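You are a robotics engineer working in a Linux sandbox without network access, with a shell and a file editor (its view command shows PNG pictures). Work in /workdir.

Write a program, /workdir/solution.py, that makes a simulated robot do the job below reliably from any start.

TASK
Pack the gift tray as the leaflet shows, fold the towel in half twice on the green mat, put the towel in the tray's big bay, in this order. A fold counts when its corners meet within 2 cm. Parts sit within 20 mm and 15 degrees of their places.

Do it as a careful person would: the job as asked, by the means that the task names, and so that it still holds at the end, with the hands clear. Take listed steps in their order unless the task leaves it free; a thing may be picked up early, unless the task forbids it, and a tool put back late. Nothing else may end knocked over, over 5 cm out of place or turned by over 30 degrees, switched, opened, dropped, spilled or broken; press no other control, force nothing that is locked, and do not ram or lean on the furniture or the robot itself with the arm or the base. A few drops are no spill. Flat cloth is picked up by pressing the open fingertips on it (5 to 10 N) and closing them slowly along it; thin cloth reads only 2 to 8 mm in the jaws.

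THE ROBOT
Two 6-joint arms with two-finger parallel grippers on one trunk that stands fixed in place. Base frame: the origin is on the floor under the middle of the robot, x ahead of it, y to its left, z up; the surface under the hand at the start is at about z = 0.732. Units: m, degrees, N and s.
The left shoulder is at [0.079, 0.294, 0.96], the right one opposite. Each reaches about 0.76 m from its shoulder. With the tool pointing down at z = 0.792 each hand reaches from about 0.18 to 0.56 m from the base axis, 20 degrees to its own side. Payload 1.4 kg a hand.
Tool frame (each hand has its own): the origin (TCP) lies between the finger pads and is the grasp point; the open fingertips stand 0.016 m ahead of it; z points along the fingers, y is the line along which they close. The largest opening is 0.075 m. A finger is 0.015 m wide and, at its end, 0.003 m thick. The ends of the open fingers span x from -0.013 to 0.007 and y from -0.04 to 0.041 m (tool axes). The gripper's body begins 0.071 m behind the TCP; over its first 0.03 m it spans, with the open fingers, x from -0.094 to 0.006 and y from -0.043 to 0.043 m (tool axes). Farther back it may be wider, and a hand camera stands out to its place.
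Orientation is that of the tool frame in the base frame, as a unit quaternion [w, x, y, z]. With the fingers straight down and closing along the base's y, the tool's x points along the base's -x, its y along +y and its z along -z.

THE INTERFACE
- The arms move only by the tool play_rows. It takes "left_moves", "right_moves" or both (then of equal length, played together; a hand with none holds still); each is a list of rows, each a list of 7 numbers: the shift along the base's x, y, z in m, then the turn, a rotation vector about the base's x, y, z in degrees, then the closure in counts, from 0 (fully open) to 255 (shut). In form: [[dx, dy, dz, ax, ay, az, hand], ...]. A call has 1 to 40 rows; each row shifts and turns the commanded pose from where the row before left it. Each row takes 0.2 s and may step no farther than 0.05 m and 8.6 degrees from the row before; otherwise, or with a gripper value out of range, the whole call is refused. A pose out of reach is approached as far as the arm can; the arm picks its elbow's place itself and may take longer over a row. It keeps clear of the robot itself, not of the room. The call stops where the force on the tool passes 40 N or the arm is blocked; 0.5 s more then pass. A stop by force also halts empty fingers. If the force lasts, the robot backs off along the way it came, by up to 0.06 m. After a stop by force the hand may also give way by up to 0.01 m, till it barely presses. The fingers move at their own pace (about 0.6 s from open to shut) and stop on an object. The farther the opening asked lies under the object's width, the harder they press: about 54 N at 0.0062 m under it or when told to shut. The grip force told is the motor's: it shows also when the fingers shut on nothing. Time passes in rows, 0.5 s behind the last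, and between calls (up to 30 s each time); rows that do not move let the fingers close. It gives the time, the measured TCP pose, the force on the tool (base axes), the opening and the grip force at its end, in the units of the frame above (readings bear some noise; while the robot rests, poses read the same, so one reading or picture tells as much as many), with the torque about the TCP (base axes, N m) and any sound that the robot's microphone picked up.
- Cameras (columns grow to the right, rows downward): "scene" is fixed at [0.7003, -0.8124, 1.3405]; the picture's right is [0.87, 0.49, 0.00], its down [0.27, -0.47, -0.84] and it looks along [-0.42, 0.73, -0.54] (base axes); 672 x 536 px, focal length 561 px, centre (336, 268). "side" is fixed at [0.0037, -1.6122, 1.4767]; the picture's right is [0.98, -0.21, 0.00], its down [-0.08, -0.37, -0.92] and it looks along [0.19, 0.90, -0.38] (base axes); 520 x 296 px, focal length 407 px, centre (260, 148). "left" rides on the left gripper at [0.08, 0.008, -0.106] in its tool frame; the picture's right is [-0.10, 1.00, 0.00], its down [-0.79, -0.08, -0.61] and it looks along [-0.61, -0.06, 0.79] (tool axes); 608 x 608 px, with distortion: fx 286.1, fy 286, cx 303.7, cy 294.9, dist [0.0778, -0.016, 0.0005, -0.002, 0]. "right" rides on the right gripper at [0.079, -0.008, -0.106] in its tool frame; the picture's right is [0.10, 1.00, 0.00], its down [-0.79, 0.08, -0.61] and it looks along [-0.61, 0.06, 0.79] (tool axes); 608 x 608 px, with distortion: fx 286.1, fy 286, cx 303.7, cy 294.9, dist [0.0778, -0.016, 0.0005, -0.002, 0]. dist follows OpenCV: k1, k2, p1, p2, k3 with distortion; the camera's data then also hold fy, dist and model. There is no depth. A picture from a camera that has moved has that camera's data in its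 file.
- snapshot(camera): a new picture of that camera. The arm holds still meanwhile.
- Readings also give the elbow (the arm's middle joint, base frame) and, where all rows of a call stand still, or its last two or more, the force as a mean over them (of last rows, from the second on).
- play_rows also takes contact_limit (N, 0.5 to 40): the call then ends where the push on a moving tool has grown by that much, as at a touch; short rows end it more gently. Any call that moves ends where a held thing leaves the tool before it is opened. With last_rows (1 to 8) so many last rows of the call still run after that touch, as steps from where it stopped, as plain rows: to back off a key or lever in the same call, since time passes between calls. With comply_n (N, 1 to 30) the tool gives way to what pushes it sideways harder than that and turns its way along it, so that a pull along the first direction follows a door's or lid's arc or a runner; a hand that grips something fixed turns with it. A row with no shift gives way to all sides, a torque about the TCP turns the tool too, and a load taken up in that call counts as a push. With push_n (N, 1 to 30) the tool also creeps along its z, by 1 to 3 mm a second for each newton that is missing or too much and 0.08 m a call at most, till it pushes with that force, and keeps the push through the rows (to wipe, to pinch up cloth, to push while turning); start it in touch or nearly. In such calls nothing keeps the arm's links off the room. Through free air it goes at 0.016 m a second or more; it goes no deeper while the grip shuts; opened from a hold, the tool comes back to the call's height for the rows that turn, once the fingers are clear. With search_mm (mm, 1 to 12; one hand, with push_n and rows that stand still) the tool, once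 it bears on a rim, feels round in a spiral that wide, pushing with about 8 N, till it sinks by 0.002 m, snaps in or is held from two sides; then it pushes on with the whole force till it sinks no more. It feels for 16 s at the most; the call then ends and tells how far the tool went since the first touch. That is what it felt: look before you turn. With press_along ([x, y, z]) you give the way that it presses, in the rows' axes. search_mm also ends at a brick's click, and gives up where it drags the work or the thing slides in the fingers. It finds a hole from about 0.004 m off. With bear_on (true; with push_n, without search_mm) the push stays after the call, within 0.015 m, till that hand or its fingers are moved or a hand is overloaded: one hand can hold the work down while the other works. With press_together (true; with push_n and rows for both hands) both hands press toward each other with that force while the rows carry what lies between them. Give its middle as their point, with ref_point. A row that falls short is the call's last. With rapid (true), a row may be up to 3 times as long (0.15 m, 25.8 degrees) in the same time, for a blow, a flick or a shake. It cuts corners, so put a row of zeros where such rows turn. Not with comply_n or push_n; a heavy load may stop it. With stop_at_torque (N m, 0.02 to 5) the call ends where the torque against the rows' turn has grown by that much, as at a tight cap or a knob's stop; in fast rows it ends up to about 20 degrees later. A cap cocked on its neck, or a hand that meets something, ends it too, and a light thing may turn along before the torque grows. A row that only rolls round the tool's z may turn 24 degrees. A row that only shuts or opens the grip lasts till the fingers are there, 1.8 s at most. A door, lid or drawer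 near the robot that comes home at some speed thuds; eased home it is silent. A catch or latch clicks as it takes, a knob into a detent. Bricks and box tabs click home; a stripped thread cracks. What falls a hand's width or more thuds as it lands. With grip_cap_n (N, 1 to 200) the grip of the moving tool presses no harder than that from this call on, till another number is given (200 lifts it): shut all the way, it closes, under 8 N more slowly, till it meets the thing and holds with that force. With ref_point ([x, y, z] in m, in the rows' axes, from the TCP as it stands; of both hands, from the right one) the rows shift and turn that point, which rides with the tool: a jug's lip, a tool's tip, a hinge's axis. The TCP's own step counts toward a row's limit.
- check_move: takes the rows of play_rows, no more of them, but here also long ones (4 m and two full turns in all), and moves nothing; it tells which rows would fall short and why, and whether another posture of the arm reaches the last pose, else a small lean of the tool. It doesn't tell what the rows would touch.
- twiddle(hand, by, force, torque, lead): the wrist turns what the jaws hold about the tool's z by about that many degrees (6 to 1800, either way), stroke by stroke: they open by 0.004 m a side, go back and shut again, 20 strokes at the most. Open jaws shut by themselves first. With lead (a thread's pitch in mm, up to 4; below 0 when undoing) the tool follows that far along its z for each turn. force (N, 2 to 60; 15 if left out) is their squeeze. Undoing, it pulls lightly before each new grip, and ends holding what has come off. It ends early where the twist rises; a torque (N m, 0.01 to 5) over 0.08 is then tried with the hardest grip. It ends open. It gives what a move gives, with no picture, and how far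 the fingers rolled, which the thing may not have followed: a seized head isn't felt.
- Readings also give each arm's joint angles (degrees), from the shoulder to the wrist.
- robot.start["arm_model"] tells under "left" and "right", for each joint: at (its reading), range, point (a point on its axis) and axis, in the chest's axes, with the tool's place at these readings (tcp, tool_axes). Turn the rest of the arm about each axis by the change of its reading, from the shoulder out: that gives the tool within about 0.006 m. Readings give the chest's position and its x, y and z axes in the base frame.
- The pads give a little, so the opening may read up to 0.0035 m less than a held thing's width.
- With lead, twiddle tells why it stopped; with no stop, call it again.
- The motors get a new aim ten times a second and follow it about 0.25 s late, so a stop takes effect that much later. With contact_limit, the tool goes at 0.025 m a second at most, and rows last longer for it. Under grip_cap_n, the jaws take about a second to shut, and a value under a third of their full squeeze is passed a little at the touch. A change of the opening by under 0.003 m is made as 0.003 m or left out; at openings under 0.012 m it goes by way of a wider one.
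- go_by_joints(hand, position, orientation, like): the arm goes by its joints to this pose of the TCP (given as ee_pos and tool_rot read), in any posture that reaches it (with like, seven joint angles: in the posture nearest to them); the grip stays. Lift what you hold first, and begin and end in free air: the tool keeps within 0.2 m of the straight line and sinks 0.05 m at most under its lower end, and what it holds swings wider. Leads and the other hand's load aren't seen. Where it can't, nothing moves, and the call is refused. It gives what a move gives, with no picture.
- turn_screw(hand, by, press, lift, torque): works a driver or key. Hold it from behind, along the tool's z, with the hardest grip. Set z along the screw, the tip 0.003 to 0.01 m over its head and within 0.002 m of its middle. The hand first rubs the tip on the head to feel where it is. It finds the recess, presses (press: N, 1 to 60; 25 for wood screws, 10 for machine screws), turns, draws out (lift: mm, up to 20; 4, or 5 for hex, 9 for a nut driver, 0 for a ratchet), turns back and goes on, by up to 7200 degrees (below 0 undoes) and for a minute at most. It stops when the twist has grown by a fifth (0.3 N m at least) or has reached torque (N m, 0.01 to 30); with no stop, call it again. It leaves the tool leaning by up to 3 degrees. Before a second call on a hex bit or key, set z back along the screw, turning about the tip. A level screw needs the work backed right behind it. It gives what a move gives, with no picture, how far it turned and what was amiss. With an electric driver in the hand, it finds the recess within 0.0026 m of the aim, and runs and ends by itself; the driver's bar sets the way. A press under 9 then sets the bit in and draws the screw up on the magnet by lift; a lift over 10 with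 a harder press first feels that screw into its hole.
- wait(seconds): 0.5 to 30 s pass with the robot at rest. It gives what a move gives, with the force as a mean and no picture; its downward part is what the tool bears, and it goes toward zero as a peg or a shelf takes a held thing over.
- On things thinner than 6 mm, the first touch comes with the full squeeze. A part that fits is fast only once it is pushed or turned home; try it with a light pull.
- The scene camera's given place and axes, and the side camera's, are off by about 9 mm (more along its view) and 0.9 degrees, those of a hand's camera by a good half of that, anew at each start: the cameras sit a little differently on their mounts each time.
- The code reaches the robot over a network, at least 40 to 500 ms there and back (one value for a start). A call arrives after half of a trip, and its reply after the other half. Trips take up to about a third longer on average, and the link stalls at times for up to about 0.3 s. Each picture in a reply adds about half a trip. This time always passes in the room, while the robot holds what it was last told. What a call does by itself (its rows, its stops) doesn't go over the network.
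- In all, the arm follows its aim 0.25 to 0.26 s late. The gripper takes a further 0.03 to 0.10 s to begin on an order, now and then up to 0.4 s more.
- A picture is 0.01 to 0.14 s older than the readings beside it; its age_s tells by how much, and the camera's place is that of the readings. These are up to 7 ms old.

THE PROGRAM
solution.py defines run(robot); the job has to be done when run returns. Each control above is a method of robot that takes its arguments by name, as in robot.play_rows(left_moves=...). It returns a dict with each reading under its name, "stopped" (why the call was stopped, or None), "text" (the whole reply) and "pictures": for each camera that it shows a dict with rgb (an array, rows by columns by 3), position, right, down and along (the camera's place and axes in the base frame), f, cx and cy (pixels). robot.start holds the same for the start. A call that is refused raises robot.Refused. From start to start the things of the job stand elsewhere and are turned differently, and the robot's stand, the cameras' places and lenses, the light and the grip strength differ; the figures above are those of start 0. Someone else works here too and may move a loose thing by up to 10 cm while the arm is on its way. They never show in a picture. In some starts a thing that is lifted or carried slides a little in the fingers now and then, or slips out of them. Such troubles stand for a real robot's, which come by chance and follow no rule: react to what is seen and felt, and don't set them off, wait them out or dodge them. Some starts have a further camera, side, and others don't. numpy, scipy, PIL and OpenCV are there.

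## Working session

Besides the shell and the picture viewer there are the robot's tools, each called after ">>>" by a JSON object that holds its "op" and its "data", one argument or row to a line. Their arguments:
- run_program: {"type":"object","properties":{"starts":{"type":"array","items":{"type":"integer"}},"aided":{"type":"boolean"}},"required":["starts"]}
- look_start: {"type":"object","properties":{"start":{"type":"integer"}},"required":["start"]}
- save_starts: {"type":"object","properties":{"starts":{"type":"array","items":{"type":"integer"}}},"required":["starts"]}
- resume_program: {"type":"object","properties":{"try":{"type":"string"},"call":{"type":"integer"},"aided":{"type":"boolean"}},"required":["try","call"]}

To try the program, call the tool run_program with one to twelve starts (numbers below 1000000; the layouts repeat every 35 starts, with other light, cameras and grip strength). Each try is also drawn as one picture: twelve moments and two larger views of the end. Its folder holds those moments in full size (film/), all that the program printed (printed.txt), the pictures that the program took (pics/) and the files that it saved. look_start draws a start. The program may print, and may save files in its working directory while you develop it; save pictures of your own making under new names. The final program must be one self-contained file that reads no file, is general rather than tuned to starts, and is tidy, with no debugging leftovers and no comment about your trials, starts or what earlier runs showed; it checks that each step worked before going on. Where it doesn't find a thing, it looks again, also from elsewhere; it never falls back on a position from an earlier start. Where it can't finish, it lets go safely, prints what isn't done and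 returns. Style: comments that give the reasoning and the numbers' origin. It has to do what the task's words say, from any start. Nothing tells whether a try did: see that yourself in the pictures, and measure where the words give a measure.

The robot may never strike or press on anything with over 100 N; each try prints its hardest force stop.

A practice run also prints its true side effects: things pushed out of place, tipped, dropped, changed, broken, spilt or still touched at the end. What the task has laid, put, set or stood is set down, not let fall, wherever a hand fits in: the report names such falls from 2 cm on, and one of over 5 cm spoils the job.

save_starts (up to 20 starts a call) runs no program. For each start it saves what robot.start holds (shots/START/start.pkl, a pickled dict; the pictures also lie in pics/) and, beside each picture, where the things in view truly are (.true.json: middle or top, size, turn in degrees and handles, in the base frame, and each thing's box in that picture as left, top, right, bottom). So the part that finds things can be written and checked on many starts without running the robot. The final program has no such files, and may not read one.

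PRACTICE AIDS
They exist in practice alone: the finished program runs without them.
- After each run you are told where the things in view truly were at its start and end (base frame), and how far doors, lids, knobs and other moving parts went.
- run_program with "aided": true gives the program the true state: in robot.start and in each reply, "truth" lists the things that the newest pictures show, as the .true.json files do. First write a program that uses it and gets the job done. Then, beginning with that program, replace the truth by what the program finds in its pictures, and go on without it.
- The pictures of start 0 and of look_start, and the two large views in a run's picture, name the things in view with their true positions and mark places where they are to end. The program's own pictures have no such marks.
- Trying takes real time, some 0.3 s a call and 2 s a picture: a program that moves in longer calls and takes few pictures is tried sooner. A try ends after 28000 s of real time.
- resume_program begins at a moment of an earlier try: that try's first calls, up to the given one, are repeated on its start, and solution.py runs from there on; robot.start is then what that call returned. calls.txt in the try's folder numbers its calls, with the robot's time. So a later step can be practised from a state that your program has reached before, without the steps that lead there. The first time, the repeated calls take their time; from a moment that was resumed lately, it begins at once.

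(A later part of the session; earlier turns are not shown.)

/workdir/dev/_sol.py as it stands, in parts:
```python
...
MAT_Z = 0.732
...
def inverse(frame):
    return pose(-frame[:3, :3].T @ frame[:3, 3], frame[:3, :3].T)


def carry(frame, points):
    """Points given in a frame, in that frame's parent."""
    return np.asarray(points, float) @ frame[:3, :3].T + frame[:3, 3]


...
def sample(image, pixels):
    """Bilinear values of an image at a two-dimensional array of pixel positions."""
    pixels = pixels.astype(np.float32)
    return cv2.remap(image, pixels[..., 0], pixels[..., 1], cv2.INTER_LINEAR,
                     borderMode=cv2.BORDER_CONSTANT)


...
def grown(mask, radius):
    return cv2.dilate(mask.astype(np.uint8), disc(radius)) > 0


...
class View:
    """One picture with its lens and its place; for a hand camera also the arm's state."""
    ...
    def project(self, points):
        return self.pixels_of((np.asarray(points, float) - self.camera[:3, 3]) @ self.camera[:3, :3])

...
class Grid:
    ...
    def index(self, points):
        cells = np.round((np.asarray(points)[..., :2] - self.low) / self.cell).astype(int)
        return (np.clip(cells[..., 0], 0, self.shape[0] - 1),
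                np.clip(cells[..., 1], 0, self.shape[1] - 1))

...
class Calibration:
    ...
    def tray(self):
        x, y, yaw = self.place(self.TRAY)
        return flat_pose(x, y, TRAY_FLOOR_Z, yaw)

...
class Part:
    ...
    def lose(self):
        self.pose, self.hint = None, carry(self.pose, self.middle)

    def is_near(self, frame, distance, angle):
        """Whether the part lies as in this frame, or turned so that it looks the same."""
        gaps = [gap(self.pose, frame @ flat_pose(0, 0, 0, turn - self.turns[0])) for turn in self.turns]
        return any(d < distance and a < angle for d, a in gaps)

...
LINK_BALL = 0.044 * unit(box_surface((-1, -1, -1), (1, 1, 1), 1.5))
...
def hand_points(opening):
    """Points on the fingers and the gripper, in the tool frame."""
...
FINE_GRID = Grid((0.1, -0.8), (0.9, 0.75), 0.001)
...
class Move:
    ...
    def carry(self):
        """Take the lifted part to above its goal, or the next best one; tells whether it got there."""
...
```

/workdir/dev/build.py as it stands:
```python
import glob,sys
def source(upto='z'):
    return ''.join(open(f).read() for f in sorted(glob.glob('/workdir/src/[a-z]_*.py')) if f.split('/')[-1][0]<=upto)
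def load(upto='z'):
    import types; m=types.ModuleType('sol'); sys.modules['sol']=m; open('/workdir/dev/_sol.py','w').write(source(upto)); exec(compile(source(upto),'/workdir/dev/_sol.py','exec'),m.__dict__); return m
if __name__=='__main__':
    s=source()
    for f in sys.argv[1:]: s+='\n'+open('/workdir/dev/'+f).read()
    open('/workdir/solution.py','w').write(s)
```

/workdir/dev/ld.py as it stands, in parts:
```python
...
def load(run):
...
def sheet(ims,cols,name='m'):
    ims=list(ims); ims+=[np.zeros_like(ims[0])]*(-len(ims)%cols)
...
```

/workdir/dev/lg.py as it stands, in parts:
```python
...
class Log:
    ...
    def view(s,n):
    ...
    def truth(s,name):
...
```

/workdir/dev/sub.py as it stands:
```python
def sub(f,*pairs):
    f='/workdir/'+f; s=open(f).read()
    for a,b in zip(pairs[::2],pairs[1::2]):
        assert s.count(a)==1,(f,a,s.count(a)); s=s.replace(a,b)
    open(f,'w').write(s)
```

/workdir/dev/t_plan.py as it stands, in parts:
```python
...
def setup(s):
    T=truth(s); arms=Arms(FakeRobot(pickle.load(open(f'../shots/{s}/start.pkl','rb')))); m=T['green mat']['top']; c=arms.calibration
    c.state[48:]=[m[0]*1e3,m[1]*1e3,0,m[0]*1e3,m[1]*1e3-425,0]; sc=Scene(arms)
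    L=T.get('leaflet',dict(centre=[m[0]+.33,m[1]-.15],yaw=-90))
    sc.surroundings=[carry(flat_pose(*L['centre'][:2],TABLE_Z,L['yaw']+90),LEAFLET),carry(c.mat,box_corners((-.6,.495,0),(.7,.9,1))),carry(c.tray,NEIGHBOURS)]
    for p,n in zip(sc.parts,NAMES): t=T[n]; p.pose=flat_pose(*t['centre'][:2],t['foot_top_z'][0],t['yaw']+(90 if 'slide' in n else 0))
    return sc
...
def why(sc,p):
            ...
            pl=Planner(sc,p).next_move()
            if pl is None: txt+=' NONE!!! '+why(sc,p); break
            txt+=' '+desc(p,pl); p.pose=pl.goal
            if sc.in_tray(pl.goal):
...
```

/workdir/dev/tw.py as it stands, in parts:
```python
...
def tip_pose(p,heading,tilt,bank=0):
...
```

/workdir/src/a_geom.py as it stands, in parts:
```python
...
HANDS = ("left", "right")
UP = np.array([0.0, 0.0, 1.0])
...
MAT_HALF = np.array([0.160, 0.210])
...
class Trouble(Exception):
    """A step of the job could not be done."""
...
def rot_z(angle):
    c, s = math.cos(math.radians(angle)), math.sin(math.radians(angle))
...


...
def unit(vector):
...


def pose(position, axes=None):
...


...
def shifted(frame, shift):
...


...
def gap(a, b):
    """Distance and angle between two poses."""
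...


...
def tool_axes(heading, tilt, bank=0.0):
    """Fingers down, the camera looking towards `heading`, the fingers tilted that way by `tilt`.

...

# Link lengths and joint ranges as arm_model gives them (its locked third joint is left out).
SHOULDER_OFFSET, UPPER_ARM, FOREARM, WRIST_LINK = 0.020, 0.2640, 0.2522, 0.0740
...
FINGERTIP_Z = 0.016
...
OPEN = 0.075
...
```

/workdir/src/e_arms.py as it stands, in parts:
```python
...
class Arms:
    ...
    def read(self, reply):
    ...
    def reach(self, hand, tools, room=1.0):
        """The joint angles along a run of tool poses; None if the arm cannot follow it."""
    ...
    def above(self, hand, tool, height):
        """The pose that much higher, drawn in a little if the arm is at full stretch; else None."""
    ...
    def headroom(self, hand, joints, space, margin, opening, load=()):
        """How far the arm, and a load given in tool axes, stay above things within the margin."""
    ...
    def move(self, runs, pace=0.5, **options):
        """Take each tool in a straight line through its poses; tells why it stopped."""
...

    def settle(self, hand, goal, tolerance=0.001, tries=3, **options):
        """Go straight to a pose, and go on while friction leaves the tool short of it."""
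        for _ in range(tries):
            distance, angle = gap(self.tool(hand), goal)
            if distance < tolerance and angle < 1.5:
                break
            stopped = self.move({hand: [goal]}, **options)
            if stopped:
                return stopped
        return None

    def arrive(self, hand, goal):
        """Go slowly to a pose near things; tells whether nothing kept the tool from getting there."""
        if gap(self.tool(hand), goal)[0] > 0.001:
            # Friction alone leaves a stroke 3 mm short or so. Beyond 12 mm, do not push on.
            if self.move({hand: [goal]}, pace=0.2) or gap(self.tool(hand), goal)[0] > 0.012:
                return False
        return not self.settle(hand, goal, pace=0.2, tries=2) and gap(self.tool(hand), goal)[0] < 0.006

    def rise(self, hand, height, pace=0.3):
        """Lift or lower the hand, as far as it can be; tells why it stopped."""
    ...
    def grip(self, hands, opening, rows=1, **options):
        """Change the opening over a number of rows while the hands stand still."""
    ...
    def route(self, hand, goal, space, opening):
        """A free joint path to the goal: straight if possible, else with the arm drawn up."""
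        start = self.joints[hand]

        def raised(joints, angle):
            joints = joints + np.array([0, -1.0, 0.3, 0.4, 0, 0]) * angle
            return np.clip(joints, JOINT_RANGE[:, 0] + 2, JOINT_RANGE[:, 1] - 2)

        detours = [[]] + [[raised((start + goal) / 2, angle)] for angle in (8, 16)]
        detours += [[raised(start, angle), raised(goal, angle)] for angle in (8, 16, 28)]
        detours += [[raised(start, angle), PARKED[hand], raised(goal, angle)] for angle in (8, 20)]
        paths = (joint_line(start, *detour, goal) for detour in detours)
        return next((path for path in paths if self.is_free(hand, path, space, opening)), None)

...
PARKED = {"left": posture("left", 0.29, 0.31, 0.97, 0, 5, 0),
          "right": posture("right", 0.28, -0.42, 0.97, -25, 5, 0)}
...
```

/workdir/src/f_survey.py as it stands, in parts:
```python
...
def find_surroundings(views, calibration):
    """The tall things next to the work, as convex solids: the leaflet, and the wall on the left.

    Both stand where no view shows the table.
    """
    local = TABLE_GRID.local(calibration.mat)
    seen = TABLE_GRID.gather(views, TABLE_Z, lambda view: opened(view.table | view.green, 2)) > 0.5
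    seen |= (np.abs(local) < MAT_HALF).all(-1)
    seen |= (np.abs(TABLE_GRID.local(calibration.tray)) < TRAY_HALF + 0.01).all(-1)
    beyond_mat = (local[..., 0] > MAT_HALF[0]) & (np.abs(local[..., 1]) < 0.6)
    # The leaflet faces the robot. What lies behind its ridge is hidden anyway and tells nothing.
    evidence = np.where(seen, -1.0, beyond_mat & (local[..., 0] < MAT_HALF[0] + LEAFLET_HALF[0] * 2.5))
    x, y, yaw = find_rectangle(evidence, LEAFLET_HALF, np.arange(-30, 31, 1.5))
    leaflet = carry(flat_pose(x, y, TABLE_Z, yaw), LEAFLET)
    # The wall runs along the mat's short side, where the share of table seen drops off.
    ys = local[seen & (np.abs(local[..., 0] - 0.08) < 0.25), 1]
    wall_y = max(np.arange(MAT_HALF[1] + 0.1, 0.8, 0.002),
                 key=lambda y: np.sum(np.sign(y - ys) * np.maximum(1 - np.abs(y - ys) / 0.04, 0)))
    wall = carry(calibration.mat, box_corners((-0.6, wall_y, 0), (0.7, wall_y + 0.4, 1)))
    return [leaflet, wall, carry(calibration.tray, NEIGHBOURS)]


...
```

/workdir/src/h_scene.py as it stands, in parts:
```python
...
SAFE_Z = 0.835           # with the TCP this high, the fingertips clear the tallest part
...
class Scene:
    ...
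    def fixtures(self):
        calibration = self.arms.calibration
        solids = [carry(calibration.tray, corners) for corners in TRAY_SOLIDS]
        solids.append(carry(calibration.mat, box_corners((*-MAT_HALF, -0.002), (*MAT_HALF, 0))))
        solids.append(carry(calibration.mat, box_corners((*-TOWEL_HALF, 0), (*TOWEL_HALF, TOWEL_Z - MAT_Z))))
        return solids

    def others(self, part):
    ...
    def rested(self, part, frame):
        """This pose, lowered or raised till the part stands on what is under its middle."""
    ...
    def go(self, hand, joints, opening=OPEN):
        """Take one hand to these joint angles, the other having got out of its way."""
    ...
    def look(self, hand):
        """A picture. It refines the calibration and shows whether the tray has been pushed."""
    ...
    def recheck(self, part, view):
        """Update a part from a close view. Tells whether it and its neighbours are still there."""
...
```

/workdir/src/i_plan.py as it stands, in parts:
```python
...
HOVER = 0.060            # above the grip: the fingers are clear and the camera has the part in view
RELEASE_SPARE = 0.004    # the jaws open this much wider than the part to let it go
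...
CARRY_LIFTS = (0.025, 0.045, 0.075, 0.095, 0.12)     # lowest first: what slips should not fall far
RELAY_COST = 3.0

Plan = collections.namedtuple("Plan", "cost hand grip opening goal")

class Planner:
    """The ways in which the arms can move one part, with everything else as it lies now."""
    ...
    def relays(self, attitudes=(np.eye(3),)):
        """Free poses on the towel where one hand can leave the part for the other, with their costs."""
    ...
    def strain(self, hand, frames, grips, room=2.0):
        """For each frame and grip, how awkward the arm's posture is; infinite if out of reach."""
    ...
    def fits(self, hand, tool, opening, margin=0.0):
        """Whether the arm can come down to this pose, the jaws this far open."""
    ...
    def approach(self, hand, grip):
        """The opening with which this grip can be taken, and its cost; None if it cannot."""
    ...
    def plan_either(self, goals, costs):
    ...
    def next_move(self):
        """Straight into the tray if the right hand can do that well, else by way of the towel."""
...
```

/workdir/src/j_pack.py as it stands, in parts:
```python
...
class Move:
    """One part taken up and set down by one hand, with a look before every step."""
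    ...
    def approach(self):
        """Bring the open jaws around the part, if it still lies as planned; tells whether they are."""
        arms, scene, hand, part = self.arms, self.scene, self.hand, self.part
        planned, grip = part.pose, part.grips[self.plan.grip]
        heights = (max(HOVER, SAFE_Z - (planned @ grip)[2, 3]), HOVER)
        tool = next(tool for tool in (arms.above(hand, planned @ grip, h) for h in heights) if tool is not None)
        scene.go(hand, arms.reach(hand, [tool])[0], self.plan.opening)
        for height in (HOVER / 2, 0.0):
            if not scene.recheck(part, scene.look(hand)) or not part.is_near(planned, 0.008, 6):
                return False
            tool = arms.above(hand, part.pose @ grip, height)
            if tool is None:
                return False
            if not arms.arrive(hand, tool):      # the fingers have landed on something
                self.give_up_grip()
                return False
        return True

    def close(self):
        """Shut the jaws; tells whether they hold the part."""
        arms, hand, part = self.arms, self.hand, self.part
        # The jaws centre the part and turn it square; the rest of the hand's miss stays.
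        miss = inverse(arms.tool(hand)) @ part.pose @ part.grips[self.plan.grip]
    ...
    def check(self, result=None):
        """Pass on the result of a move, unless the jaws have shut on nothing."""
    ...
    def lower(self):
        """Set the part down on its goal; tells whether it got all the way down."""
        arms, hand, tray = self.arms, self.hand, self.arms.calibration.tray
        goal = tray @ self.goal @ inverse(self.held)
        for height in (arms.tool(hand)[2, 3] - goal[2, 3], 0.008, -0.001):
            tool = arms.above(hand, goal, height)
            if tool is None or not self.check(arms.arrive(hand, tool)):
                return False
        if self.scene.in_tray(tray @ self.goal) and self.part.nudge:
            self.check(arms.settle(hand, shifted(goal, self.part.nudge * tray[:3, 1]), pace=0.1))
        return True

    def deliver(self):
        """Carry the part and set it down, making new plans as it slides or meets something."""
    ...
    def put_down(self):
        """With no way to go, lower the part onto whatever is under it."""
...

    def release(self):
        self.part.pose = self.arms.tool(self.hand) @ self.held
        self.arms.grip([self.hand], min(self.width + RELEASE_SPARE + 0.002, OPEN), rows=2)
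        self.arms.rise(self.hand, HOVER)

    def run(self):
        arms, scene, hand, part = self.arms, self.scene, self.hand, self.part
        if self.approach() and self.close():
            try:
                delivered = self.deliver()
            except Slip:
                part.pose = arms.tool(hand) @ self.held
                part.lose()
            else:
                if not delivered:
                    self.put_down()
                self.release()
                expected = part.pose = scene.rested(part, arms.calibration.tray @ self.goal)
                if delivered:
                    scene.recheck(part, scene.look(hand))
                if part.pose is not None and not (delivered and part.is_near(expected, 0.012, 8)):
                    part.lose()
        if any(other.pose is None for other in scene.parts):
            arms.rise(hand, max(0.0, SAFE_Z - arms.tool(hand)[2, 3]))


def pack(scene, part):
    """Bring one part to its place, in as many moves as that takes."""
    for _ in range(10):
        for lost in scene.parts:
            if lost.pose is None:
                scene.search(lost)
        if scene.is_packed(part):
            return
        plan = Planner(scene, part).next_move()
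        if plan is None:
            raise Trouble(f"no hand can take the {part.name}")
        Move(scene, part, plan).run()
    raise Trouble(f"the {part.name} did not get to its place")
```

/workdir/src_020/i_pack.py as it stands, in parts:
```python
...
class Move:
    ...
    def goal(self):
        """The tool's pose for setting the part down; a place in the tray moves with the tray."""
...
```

View /workdir/pics/m.png

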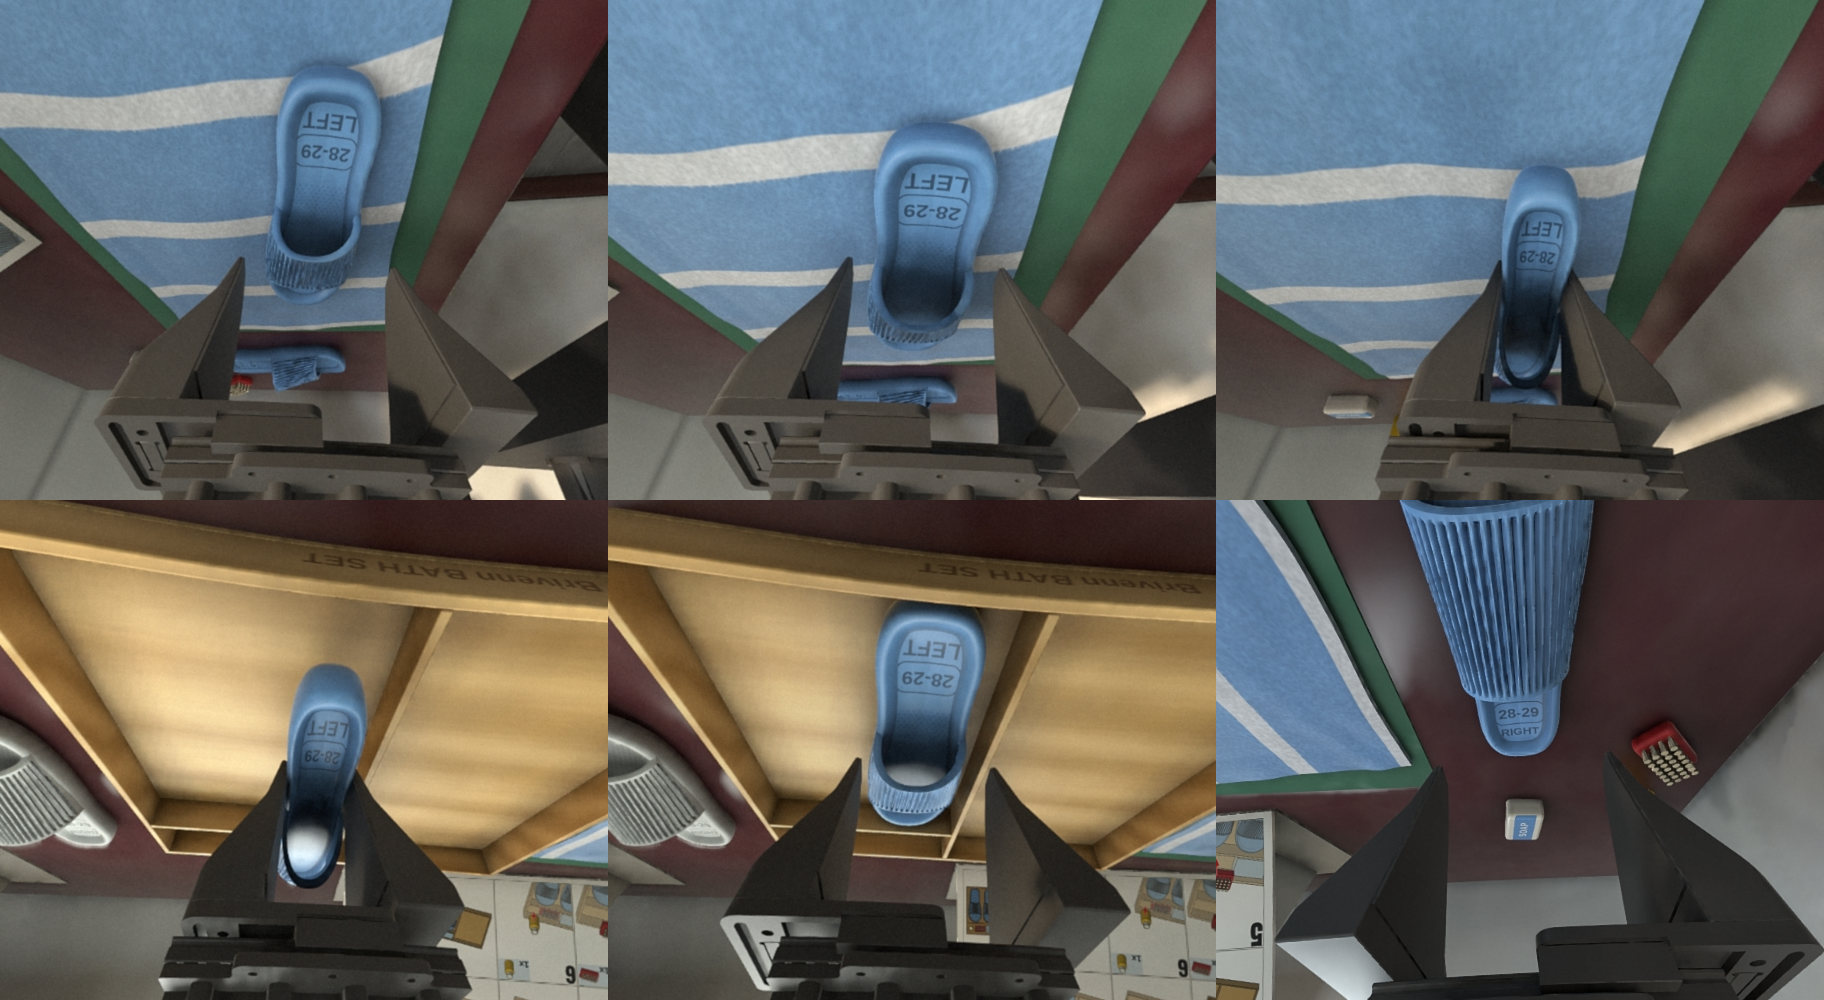

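```bash
cd /workdir/dev; python3 - <<'EOF'
from ld import *
ims=[]
for s in (10,13,34,21):
    st=pickle.load(open(f'../shots/{s}/start.pkl','rb')); v=View(st['pictures']['scene'])
    import t_plan; T=t_plan.truth(s); my=T['green mat']['top'][1]; im=cv2.resize(v.rgb,None,fx=1.5,fy=1.5,interpolation=cv2.INTER_CUBIC)
    for dy,c in ((.495,(255,255,0)),(.55,(0,255,0)),(.6,(255,0,255))):
        u=v.project([(x,my+dy,0) for x in np.linspace(-1.5,0,20)])*1.5; cv2.polylines(im,[np.int32(u)],False,c,1)
    u=v.project([(x,my+.495,.73) for x in np.linspace(.2,1,20)])*1.5; cv2.polylines(im,[np.int32(u)],False,(255,255,0),1)
    ims.append(im[:560,:1000])
sheet(ims,2)
EOF
```

```text
(no output)
```

View /workdir/pics/m.png

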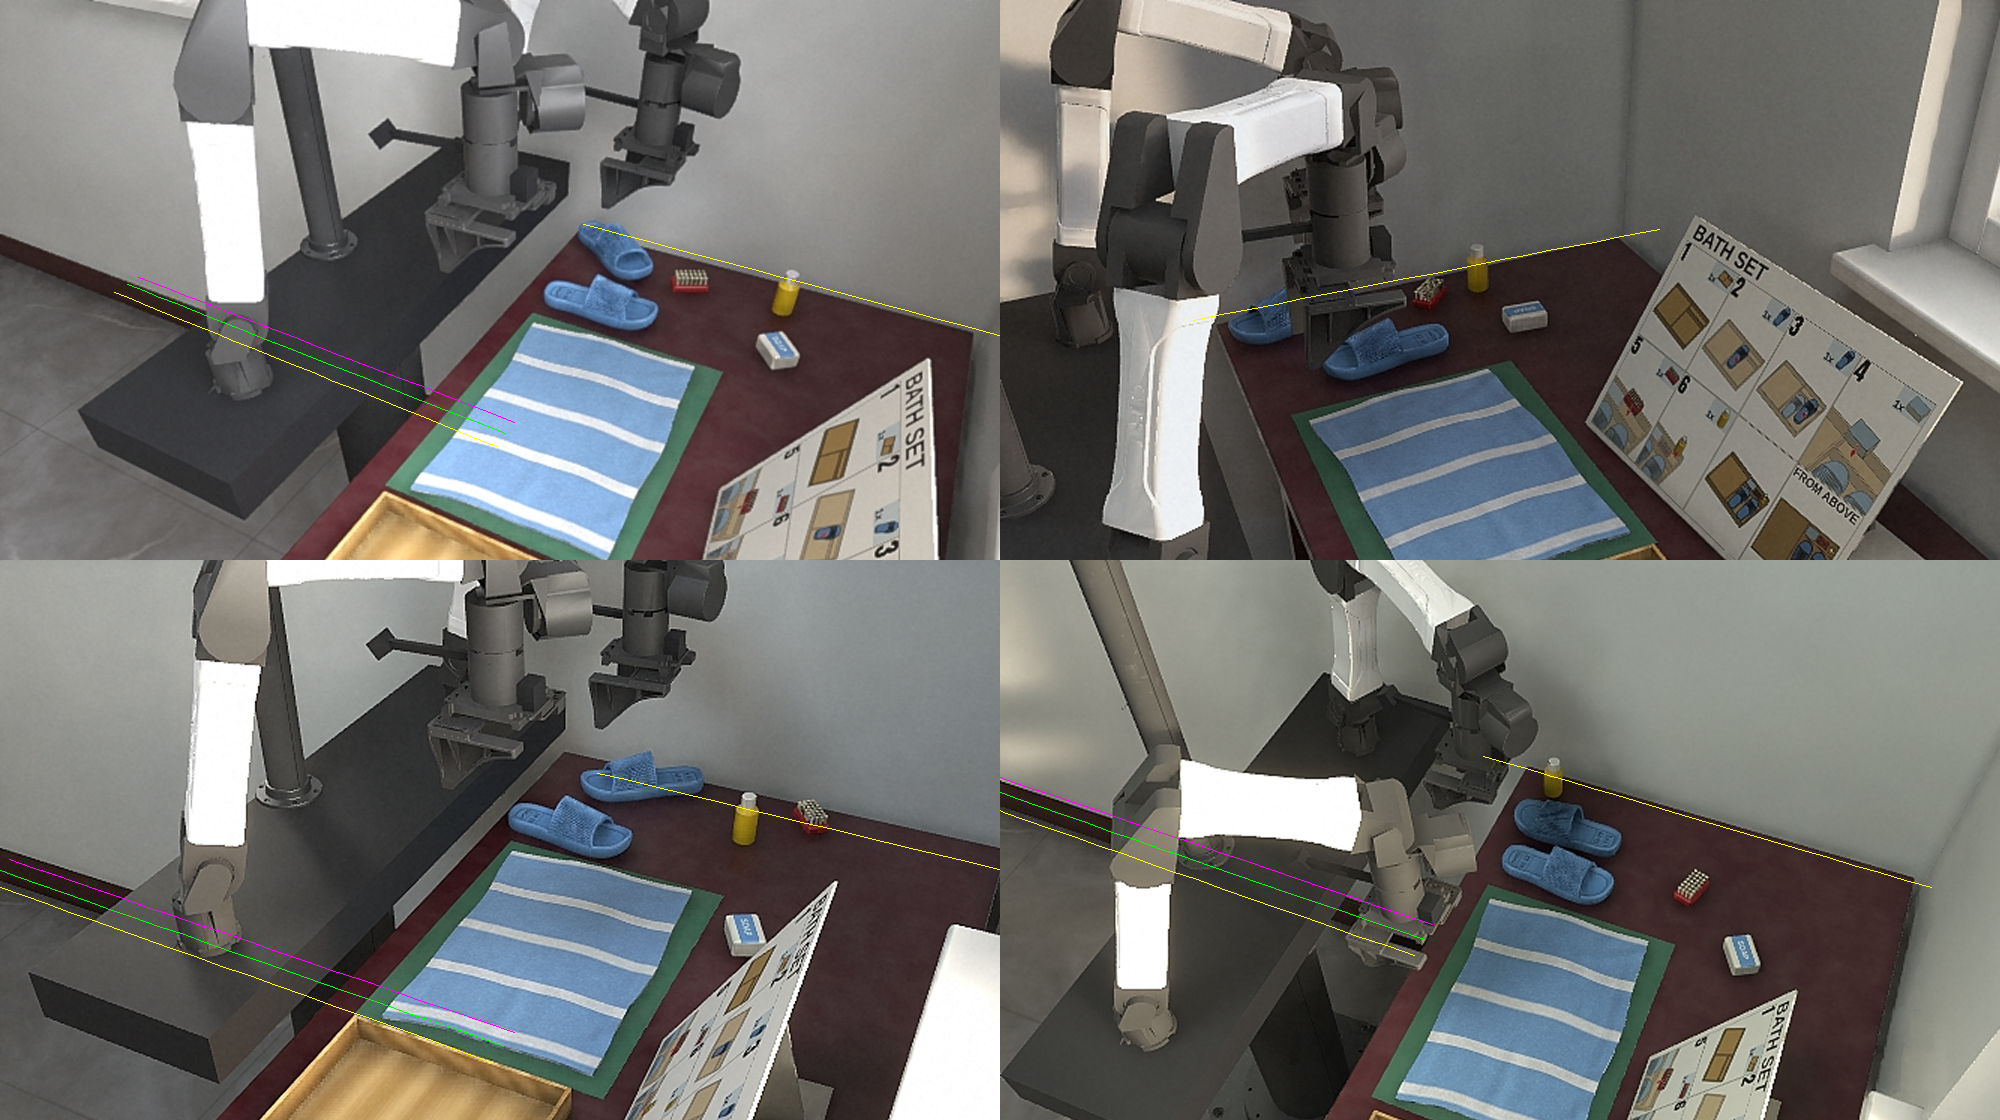

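```bash
cd /workdir/dev; python3 - <<'EOF'
from lg import *
ims=[]
for run,ks in (('022_start10',(0,6,15)),('022_start34',(0,6,15))):
    D=Log(run); c=D.arms.calibration; W=D.sc.surroundings[1]; wy=carry(inverse(c.mat),W)[:,1].min(); print(wy)
    for k in ks:
        v=D.view(D.L[k]['n']); im=v.rgb.copy()
        for dy,col in ((0,(255,255,0)),(.03,(0,255,0)),(.06,(255,0,255))):
            u=v.project(carry(c.mat,[(x,wy+dy,-MAT_Z) for x in np.linspace(-.6,.5,30)])); cv2.polylines(im,[np.int32(u)],False,col,1)
        u=v.project(carry(c.mat,[(x,wy,-.002) for x in np.linspace(-.2,.5,30)])); cv2.polylines(im,[np.int32(u)],False,(0,255,255),1)
        ims.append(im)
sheet(ims,3)
EOF
```

```text
0.4960000000000001
0.49000000000000016
```

View /workdir/pics/m.png

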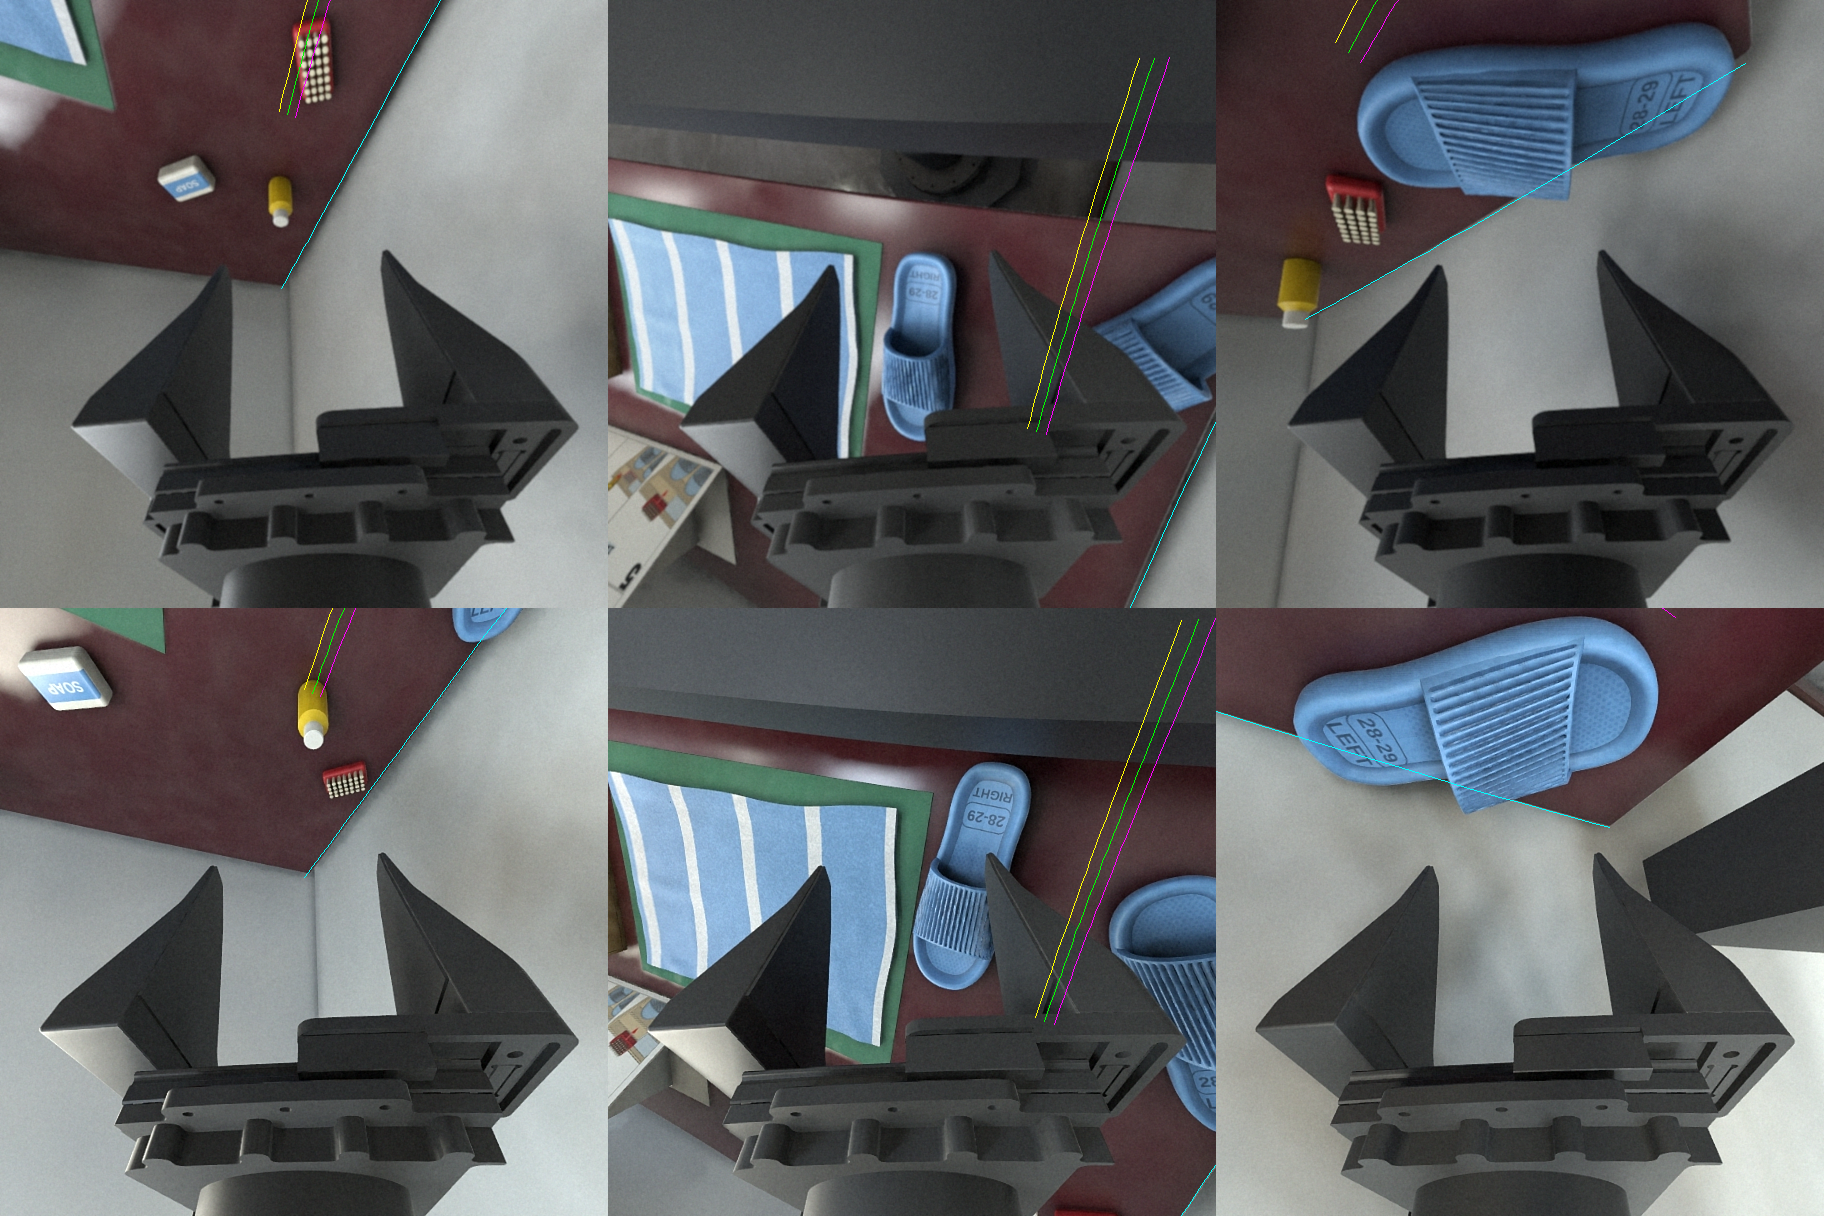

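```bash
cd /workdir/dev; python3 - <<'EOF'
from lg import *
for run in ('022_start10','022_start34','022_start0','022_start18','022_start7','022_start13'):
    D=Log(run); c=D.arms.calibration; W=D.sc.surroundings[1]; wy=carry(inverse(c.mat),W)[:,1].min()
    V=[D.view(e['n']) for e in D.L[:30] if e['cam']!='scene']
    xs=np.arange(.46,.56,.002); ys=np.arange(.47,.56,.002); zs=np.linspace(.03,.25,30); tot=np.zeros((len(xs),len(ys))); n=0
    for v in V:
        g=np.log(v.brightness); ridge=(cv2.GaussianBlur(g,(0,0),6)-cv2.GaussianBlur(g,(0,0),1.5))
        ok=~grown(~v.clear|v.table|v.blue|v.green,10)
        P=carry(c.mat,np.stack(np.meshgrid(xs,ys,zs,indexing='ij'),-1).reshape(len(xs)*len(ys),len(zs),3)); u=v.project(P)
        w=sample(ok.astype(np.float32),u); r=sample(np.clip(ridge,-.05,.05)*ok,u)
        if w.mean()>.3: tot+=(r.sum(1)/len(zs)).reshape(tot.shape); n+=1
    i,j=np.unravel_index(tot.argmax(),tot.shape); print(run,n,'edge %.3f corner'%wy,xs[i].round(3),ys[j].round(3),tot.max().round(3))
EOF
```

```text
022_start10 6 edge 0.496 corner 0.5 0.512 0.171
022_start34 4 edge 0.490 corner 0.498 0.508 0.16
022_start0 3 edge 0.492 corner 0.5 0.508 0.125
022_start18 4 edge 0.494 corner 0.504 0.514 0.108
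022_start7 3 edge 0.494 corner 0.504 0.512 0.09
022_start13 5 edge 0.496 corner 0.502 0.51 0.163
```

```bash
cd /workdir/dev; python3 - <<'EOF'
from sub import sub
sub('src/f_survey.py','''    # The wall runs along the mat's short side, where the share of table seen drops off.
''','''    # The table ends along the mat's short side, where the share of it seen drops off. A skirting
    # board keeps it 17 mm from the wall.
''','(-0.6, wall_y, 0), (0.7, wall_y + 0.4, 1)','(-0.6, wall_y + 0.014, 0), (0.7, wall_y + 0.4, 1)')
sub('dev/t_plan.py','(-.6,.495,0)','(-.6,.508,0)')
EOF
python3 t_plan.py 10 13 34 | grep "left sl"
```

```text
10 7s left sl: l c16.8 t14 h0 pin(80,0,16) w65 o75 ->(0.40,-0.01,20) r c1.9 t18 h0 pin(-36,0,14) w59 o75
13 5s left sl: l c17.8 t45 h180 pin(-36,0,14) w60 o66 ->(0.45,-0.01,80) r c2.2 t18 h0 pin(-36,0,14) w59 o75
34 7s left sl: l c16.4 t39 h180 pin(-26,0,14) w62 o68 ->(0.35,-0.01,80) r c2.3 t14 h0 pin(-36,0,14) w59 o75
```

```bash
cd /workdir/dev; python3 - <<'EOF'
from sub import sub
sub('src/e_arms.py',
'''    def settle(self, hand, goal, tolerance=0.001, tries=3, **options):
        """Go straight to a pose, and go on while friction leaves the tool short of it."""
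        for _ in range(tries):
            distance, angle = gap(self.tool(hand), goal)
            if distance < tolerance and angle < 1.5:
                break
            stopped = self.move({hand: [goal]}, **options)
            if stopped:
                return stopped
        return None

    def arrive(self, hand, goal):
        """Go slowly to a pose near things; tells whether nothing kept the tool from getting there."""
        if gap(self.tool(hand), goal)[0] > 0.001:
            # Friction alone leaves a stroke 3 mm short or so. Beyond 12 mm, do not push on.
            if self.move({hand: [goal]}, pace=0.2) or gap(self.tool(hand), goal)[0] > 0.012:
                return False
        return not self.settle(hand, goal, pace=0.2, tries=2) and gap(self.tool(hand), goal)[0] < 0.006
''','''    def arrive(self, hand, goal, strokes=3):
        """Go slowly to a pose near things; tells whether nothing kept the tool from getting there.

        Friction leaves a stroke up to 5 mm short, so more strokes follow; none if it is 12 mm short.
        """
        for _ in range(strokes):
            distance, angle = gap(self.tool(hand), goal)
            if distance < 0.0018 and angle < 1.5:
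                break
            if self.move({hand: [goal]}, pace=0.2) or gap(self.tool(hand), goal)[0] > 0.012:
                return False
        return self.tool(hand)[2, 3] - goal[2, 3] < 0.006
''',
'''        def raised(joints, angle):
            joints = joints + np.array([0, -1.0, 0.3, 0.4, 0, 0]) * angle
''','''        def raised(joints, angle, swing=0):
            joints = joints + np.array([swing, -angle, 0.3 * angle, 0.4 * angle, 0, 0])
''',
'''        detours += [[raised(start, angle), raised(goal, angle)] for angle in (8, 16, 28)]
        detours += [[raised(start, angle), PARKED[hand], raised(goal, angle)] for angle in (8, 20)]
''','''        detours += [[raised(start, angle, swing), raised(goal, angle, swing)]
                    for swing in (0, 8, 20, -10) for angle in (8, 16, 28)]
        detours += [[raised(start, angle, swing), PARKED[hand], raised(goal, angle, swing)]
                    for swing in (0, 12) for angle in (8, 20)]
''','''straight if possible, else with the arm drawn up."""''','''straight if possible, else with the arm drawn up and aside."""''')
sub('src/a_geom.py','''# Link lengths and joint ranges''','''def tip_pose(point, heading, tilt, bank=0.0):
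    """The tool's pose with the middle between its fingertips' lower edges at this point."""
    axes = tool_axes(heading, tilt, bank)
    return pose(point - axes @ (np.clip(tilt, -3, 3) * 0.001, 0, FINGERTIP_Z), axes)


# Link lengths and joint ranges''')
sub('src/i_plan.py','''RELAY_COST = 3.0
''','''RELAY_COST = 3.0
TUG = 0.045              # how far a part is drawn along where no grip is in reach
''')
s=open('/workdir/src/i_plan.py').read()
s+='''
    def tugs(self):
        """The shifts along the table after which the part could be taken, best first."""
        part, here, plans = self.part, self.part.pose, []
        front = min(carry(inverse(self.arms.calibration.mat) @ here, part.surface)[:, 0].min(), -MAT_HALF[0])
        for shift in (TUG * rot_z(angle)[:, 0] for angle in range(0, 360, 30)):
            swept = carry(here, part.surface) + np.array([shift / 2, shift])[:, None]
            if (self.space.headroom(swept, 0.002) > -0.003
                    and carry(inverse(self.arms.calibration.mat), swept)[..., 0].min() >= front):
                part.pose = shifted(here, shift)
                plan = self.plan_either(*self.relays([here[:3, :3]]))
                plans += [(plan.cost, plan.hand, shift)] if plan else []
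        part.pose = here
        return [plan[1:] for plan in sorted(plans, key=lambda plan: plan[0])]

    def tug(self):
        """A hand, its pose with the shut fingertips on the part's top, and a shift; None if none."""
        part, space = self.part, self.scene.space()
        middle = carry(part.pose, part.middle)
        spots = middle + np.c_[np.mgrid[-4:5, -4:5].reshape(2, -1).T * part.radius / 6, np.zeros(81)]
        around = space.heights[FINE_GRID.index(spots[:, None] + LINK_BALL / 7)]      # 6 mm all round
        spots[:, 2] = around.max(1)
        heights = spots[:, 2] - self.space.heights[FINE_GRID.index(spots)]
        spots = spots[(np.ptp(around, axis=1) < 0.004) & (heights > 0.015) & (heights < 0.036)]     # flat and low
        grips = np.array([tip_pose(np.zeros(3), *angles) for angles in itertools.product(
            range(0, 360, 15), range(-10, 51, 10), range(-40, 41, 10))])
        for hand, shift in self.tugs() if len(spots) else ():
            # Drawn from beside or behind its middle, the part would turn.
            ahead, aside = (carry(rot_z(math.degrees(math.atan2(shift[1], shift[0]))).T @ pose(-middle)[:3], spots).T)[:2]
            costs = self.strain(hand, np.array([pose(spot) for spot in spots]), grips) / 10
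            costs += (np.abs(aside) + np.abs(ahead - part.radius / 4))[:, None] / part.radius * 10
            for row, column in zip(*np.unravel_index(np.argsort(costs, axis=None)[:1500], costs.shape)):
                tool = shifted(grips[column], spots[row])
                if costs[row, column] < np.inf and all(self.fits(hand, end, 0.0, 0.003) for end in (tool, shifted(tool, shift))):
                    if space.headroom(carry(tool, hand_points(0.0)), 0.0) > -0.005:
                        return hand, tool, shift
        return None
'''
s=s.replace('''            ahead, aside = (carry(rot_z(math.degrees(math.atan2(shift[1], shift[0]))).T @ pose(-middle)[:3], spots).T)[:2]
''','''            ahead, aside = (spots - middle) @ unit(shift), (spots - middle) @ np.cross(UP, unit(shift))
''')
open('/workdir/src/i_plan.py','w').write(s)
sub('src/j_pack.py',
'''            self.check(arms.settle(hand, shifted(goal, self.part.nudge * tray[:3, 1]), pace=0.1))
''','''            self.check(arms.arrive(hand, shifted(goal, self.part.nudge * tray[:3, 1]), strokes=2))
''',
'''        for height in (arms.tool(hand)[2, 3] - goal[2, 3], 0.008, -0.001):
            tool = arms.above(hand, goal, height)
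            if tool is None or not self.check(arms.arrive(hand, tool)):
''','''        for height, strokes in ((arms.tool(hand)[2, 3] - goal[2, 3], 2), (0.008, 2), (0.0, 2)):
            tool = arms.above(hand, goal, height)
            if tool is None or not self.check(arms.arrive(hand, tool, strokes)):
''',
'''    def release(self):
        self.part.pose = self.arms.tool(self.hand) @ self.held
        self.arms.grip([self.hand], min(self.width + RELEASE_SPARE + 0.002, OPEN), rows=2)
        self.arms.rise(self.hand, HOVER)
''','''    def release(self, delivered):
        """Let go, and see whether the part stays as it was set down."""
        arms, scene, hand, part = self.arms, self.scene, self.hand, self.part
        if not delivered:
            self.put_down()
        position, axes = (arms.tool(hand) @ self.held)[:3, 3], (arms.calibration.tray @ self.goal)[:3, :3]
        expected = part.pose = scene.rested(part, pose(position, axes))
        arms.grip([hand], min(self.width + RELEASE_SPARE + 0.002, OPEN), rows=2)
        arms.rise(hand, HOVER)
        if delivered:
            scene.recheck(part, scene.look(hand))
        if part.pose is not None and not (delivered and part.is_near(expected, 0.009, 8)):
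            part.lose()
''',
'''        arms, scene, hand, part = self.arms, self.scene, self.hand, self.part
        if self.approach() and self.close():
            try:
                delivered = self.deliver()
            except Slip:
                part.pose = arms.tool(hand) @ self.held
                part.lose()
            else:
                if not delivered:
                    self.put_down()
                self.release()
                expected = part.pose = scene.rested(part, arms.calibration.tray @ self.goal)
                if delivered:
                    scene.recheck(part, scene.look(hand))
                if part.pose is not None and not (delivered and part.is_near(expected, 0.012, 8)):
                    part.lose()
        if any(other.pose is None for other in scene.parts):
            arms.rise(hand, max(0.0, SAFE_Z - arms.tool(hand)[2, 3]))

''','''        if self.approach() and self.close():
            try:
                self.release(self.deliver())
            except Slip:
                self.part.pose = self.arms.tool(self.hand) @ self.held
                self.part.lose()


def tug(scene, part, hand, tool, shift):
    """Draw a part along the table with the shut fingertips pressed on its top."""
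    arms, planned = scene.arms, part.pose
    scene.go(hand, arms.reach(hand, [arms.above(hand, tool, HOVER)])[0], 0.0)
    if scene.recheck(part, scene.look(hand)) and part.is_near(planned, 0.008, 6):
        tool = arms.above(hand, shifted(tool, (part.pose - planned)[:3, 3]), 0.003)
        if tool is not None and arms.arrive(hand, tool):
            press = dict(push_n=4, press_along=[0, 0, -1])
            arms.grip([hand], 0.0, rows=5, **press)
            arms.move({hand: [shifted(arms.tool(hand), shift)]}, pace=0.12, **press)
            part.pose = shifted(part.pose, shift)
            part.lose()
            arms.rise(hand, HOVER)

''',
'''        plan = Planner(scene, part).next_move()
        if plan is None:
            raise Trouble(f"no hand can take the {part.name}")
        Move(scene, part, plan).run()
''','''        planner = Planner(scene, part)
        plan = planner.next_move()
        if plan:
            Move(scene, part, plan).run()
        else:
            way = planner.tug()
            if way is None:
                raise Trouble(f"no hand can take the {part.name}")
            tug(scene, part, *way)
''')
sub('src/h_scene.py','''        calibration = self.arms.calibration
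        spots = [carry(calibration.mat, (x, y, 0.015))
''','''        calibration = self.arms.calibration
        for hand in HANDS:      # nothing low may move while it is not known where the part is
            if self.arms.tool(hand)[2, 3] < SAFE_Z - 0.01:
                self.arms.rise(hand, SAFE_Z - self.arms.tool(hand)[2, 3])
        spots = [carry(calibration.mat, (x, y, 0.015))
''')
sub('dev/t_plan.py','''txt+=' NONE!!! '+why(sc,p); break
''','''
                t1=time.time(); w=Planner(sc,p).tug()
                if w is None: txt+=' NONE!!! '+why(sc,p); break
                txt+=' TUG %s %s %s z%s %.0fs'%(w[0],carry(inverse(p.pose)@w[1],(0,0,.016)).round(3),w[2].round(3),w[1][:3,2].round(2),time.time()-t1); p.pose=shifted(p.pose,w[2]); continue
''')
EOF
python3 t_plan.py 21 23 | grep soap
```

```text
   soap: TUG left [-0.006 -0.001  0.028] [-0.039  0.022  0.   ] z[ 0.79 -0.06 -0.6 ] 2s l c19.2 t48 h90 pin(0,-14,20) w60 o75 ->(0.49,-0.01,-100) r c3.6 t21 h90 pin(0,0,20) w60 o75
   soap: TUG left [-0.005  0.009  0.028] [-0.045  0.     0.   ] z[ 0.77  0.03 -0.63] 2s l c13.5 t48 h-90 pin(0,0,20) w60 o75 ->(0.46,-0.01,80) r c2.4 t18 h-90 pin(0,0,20) w60 o75
```

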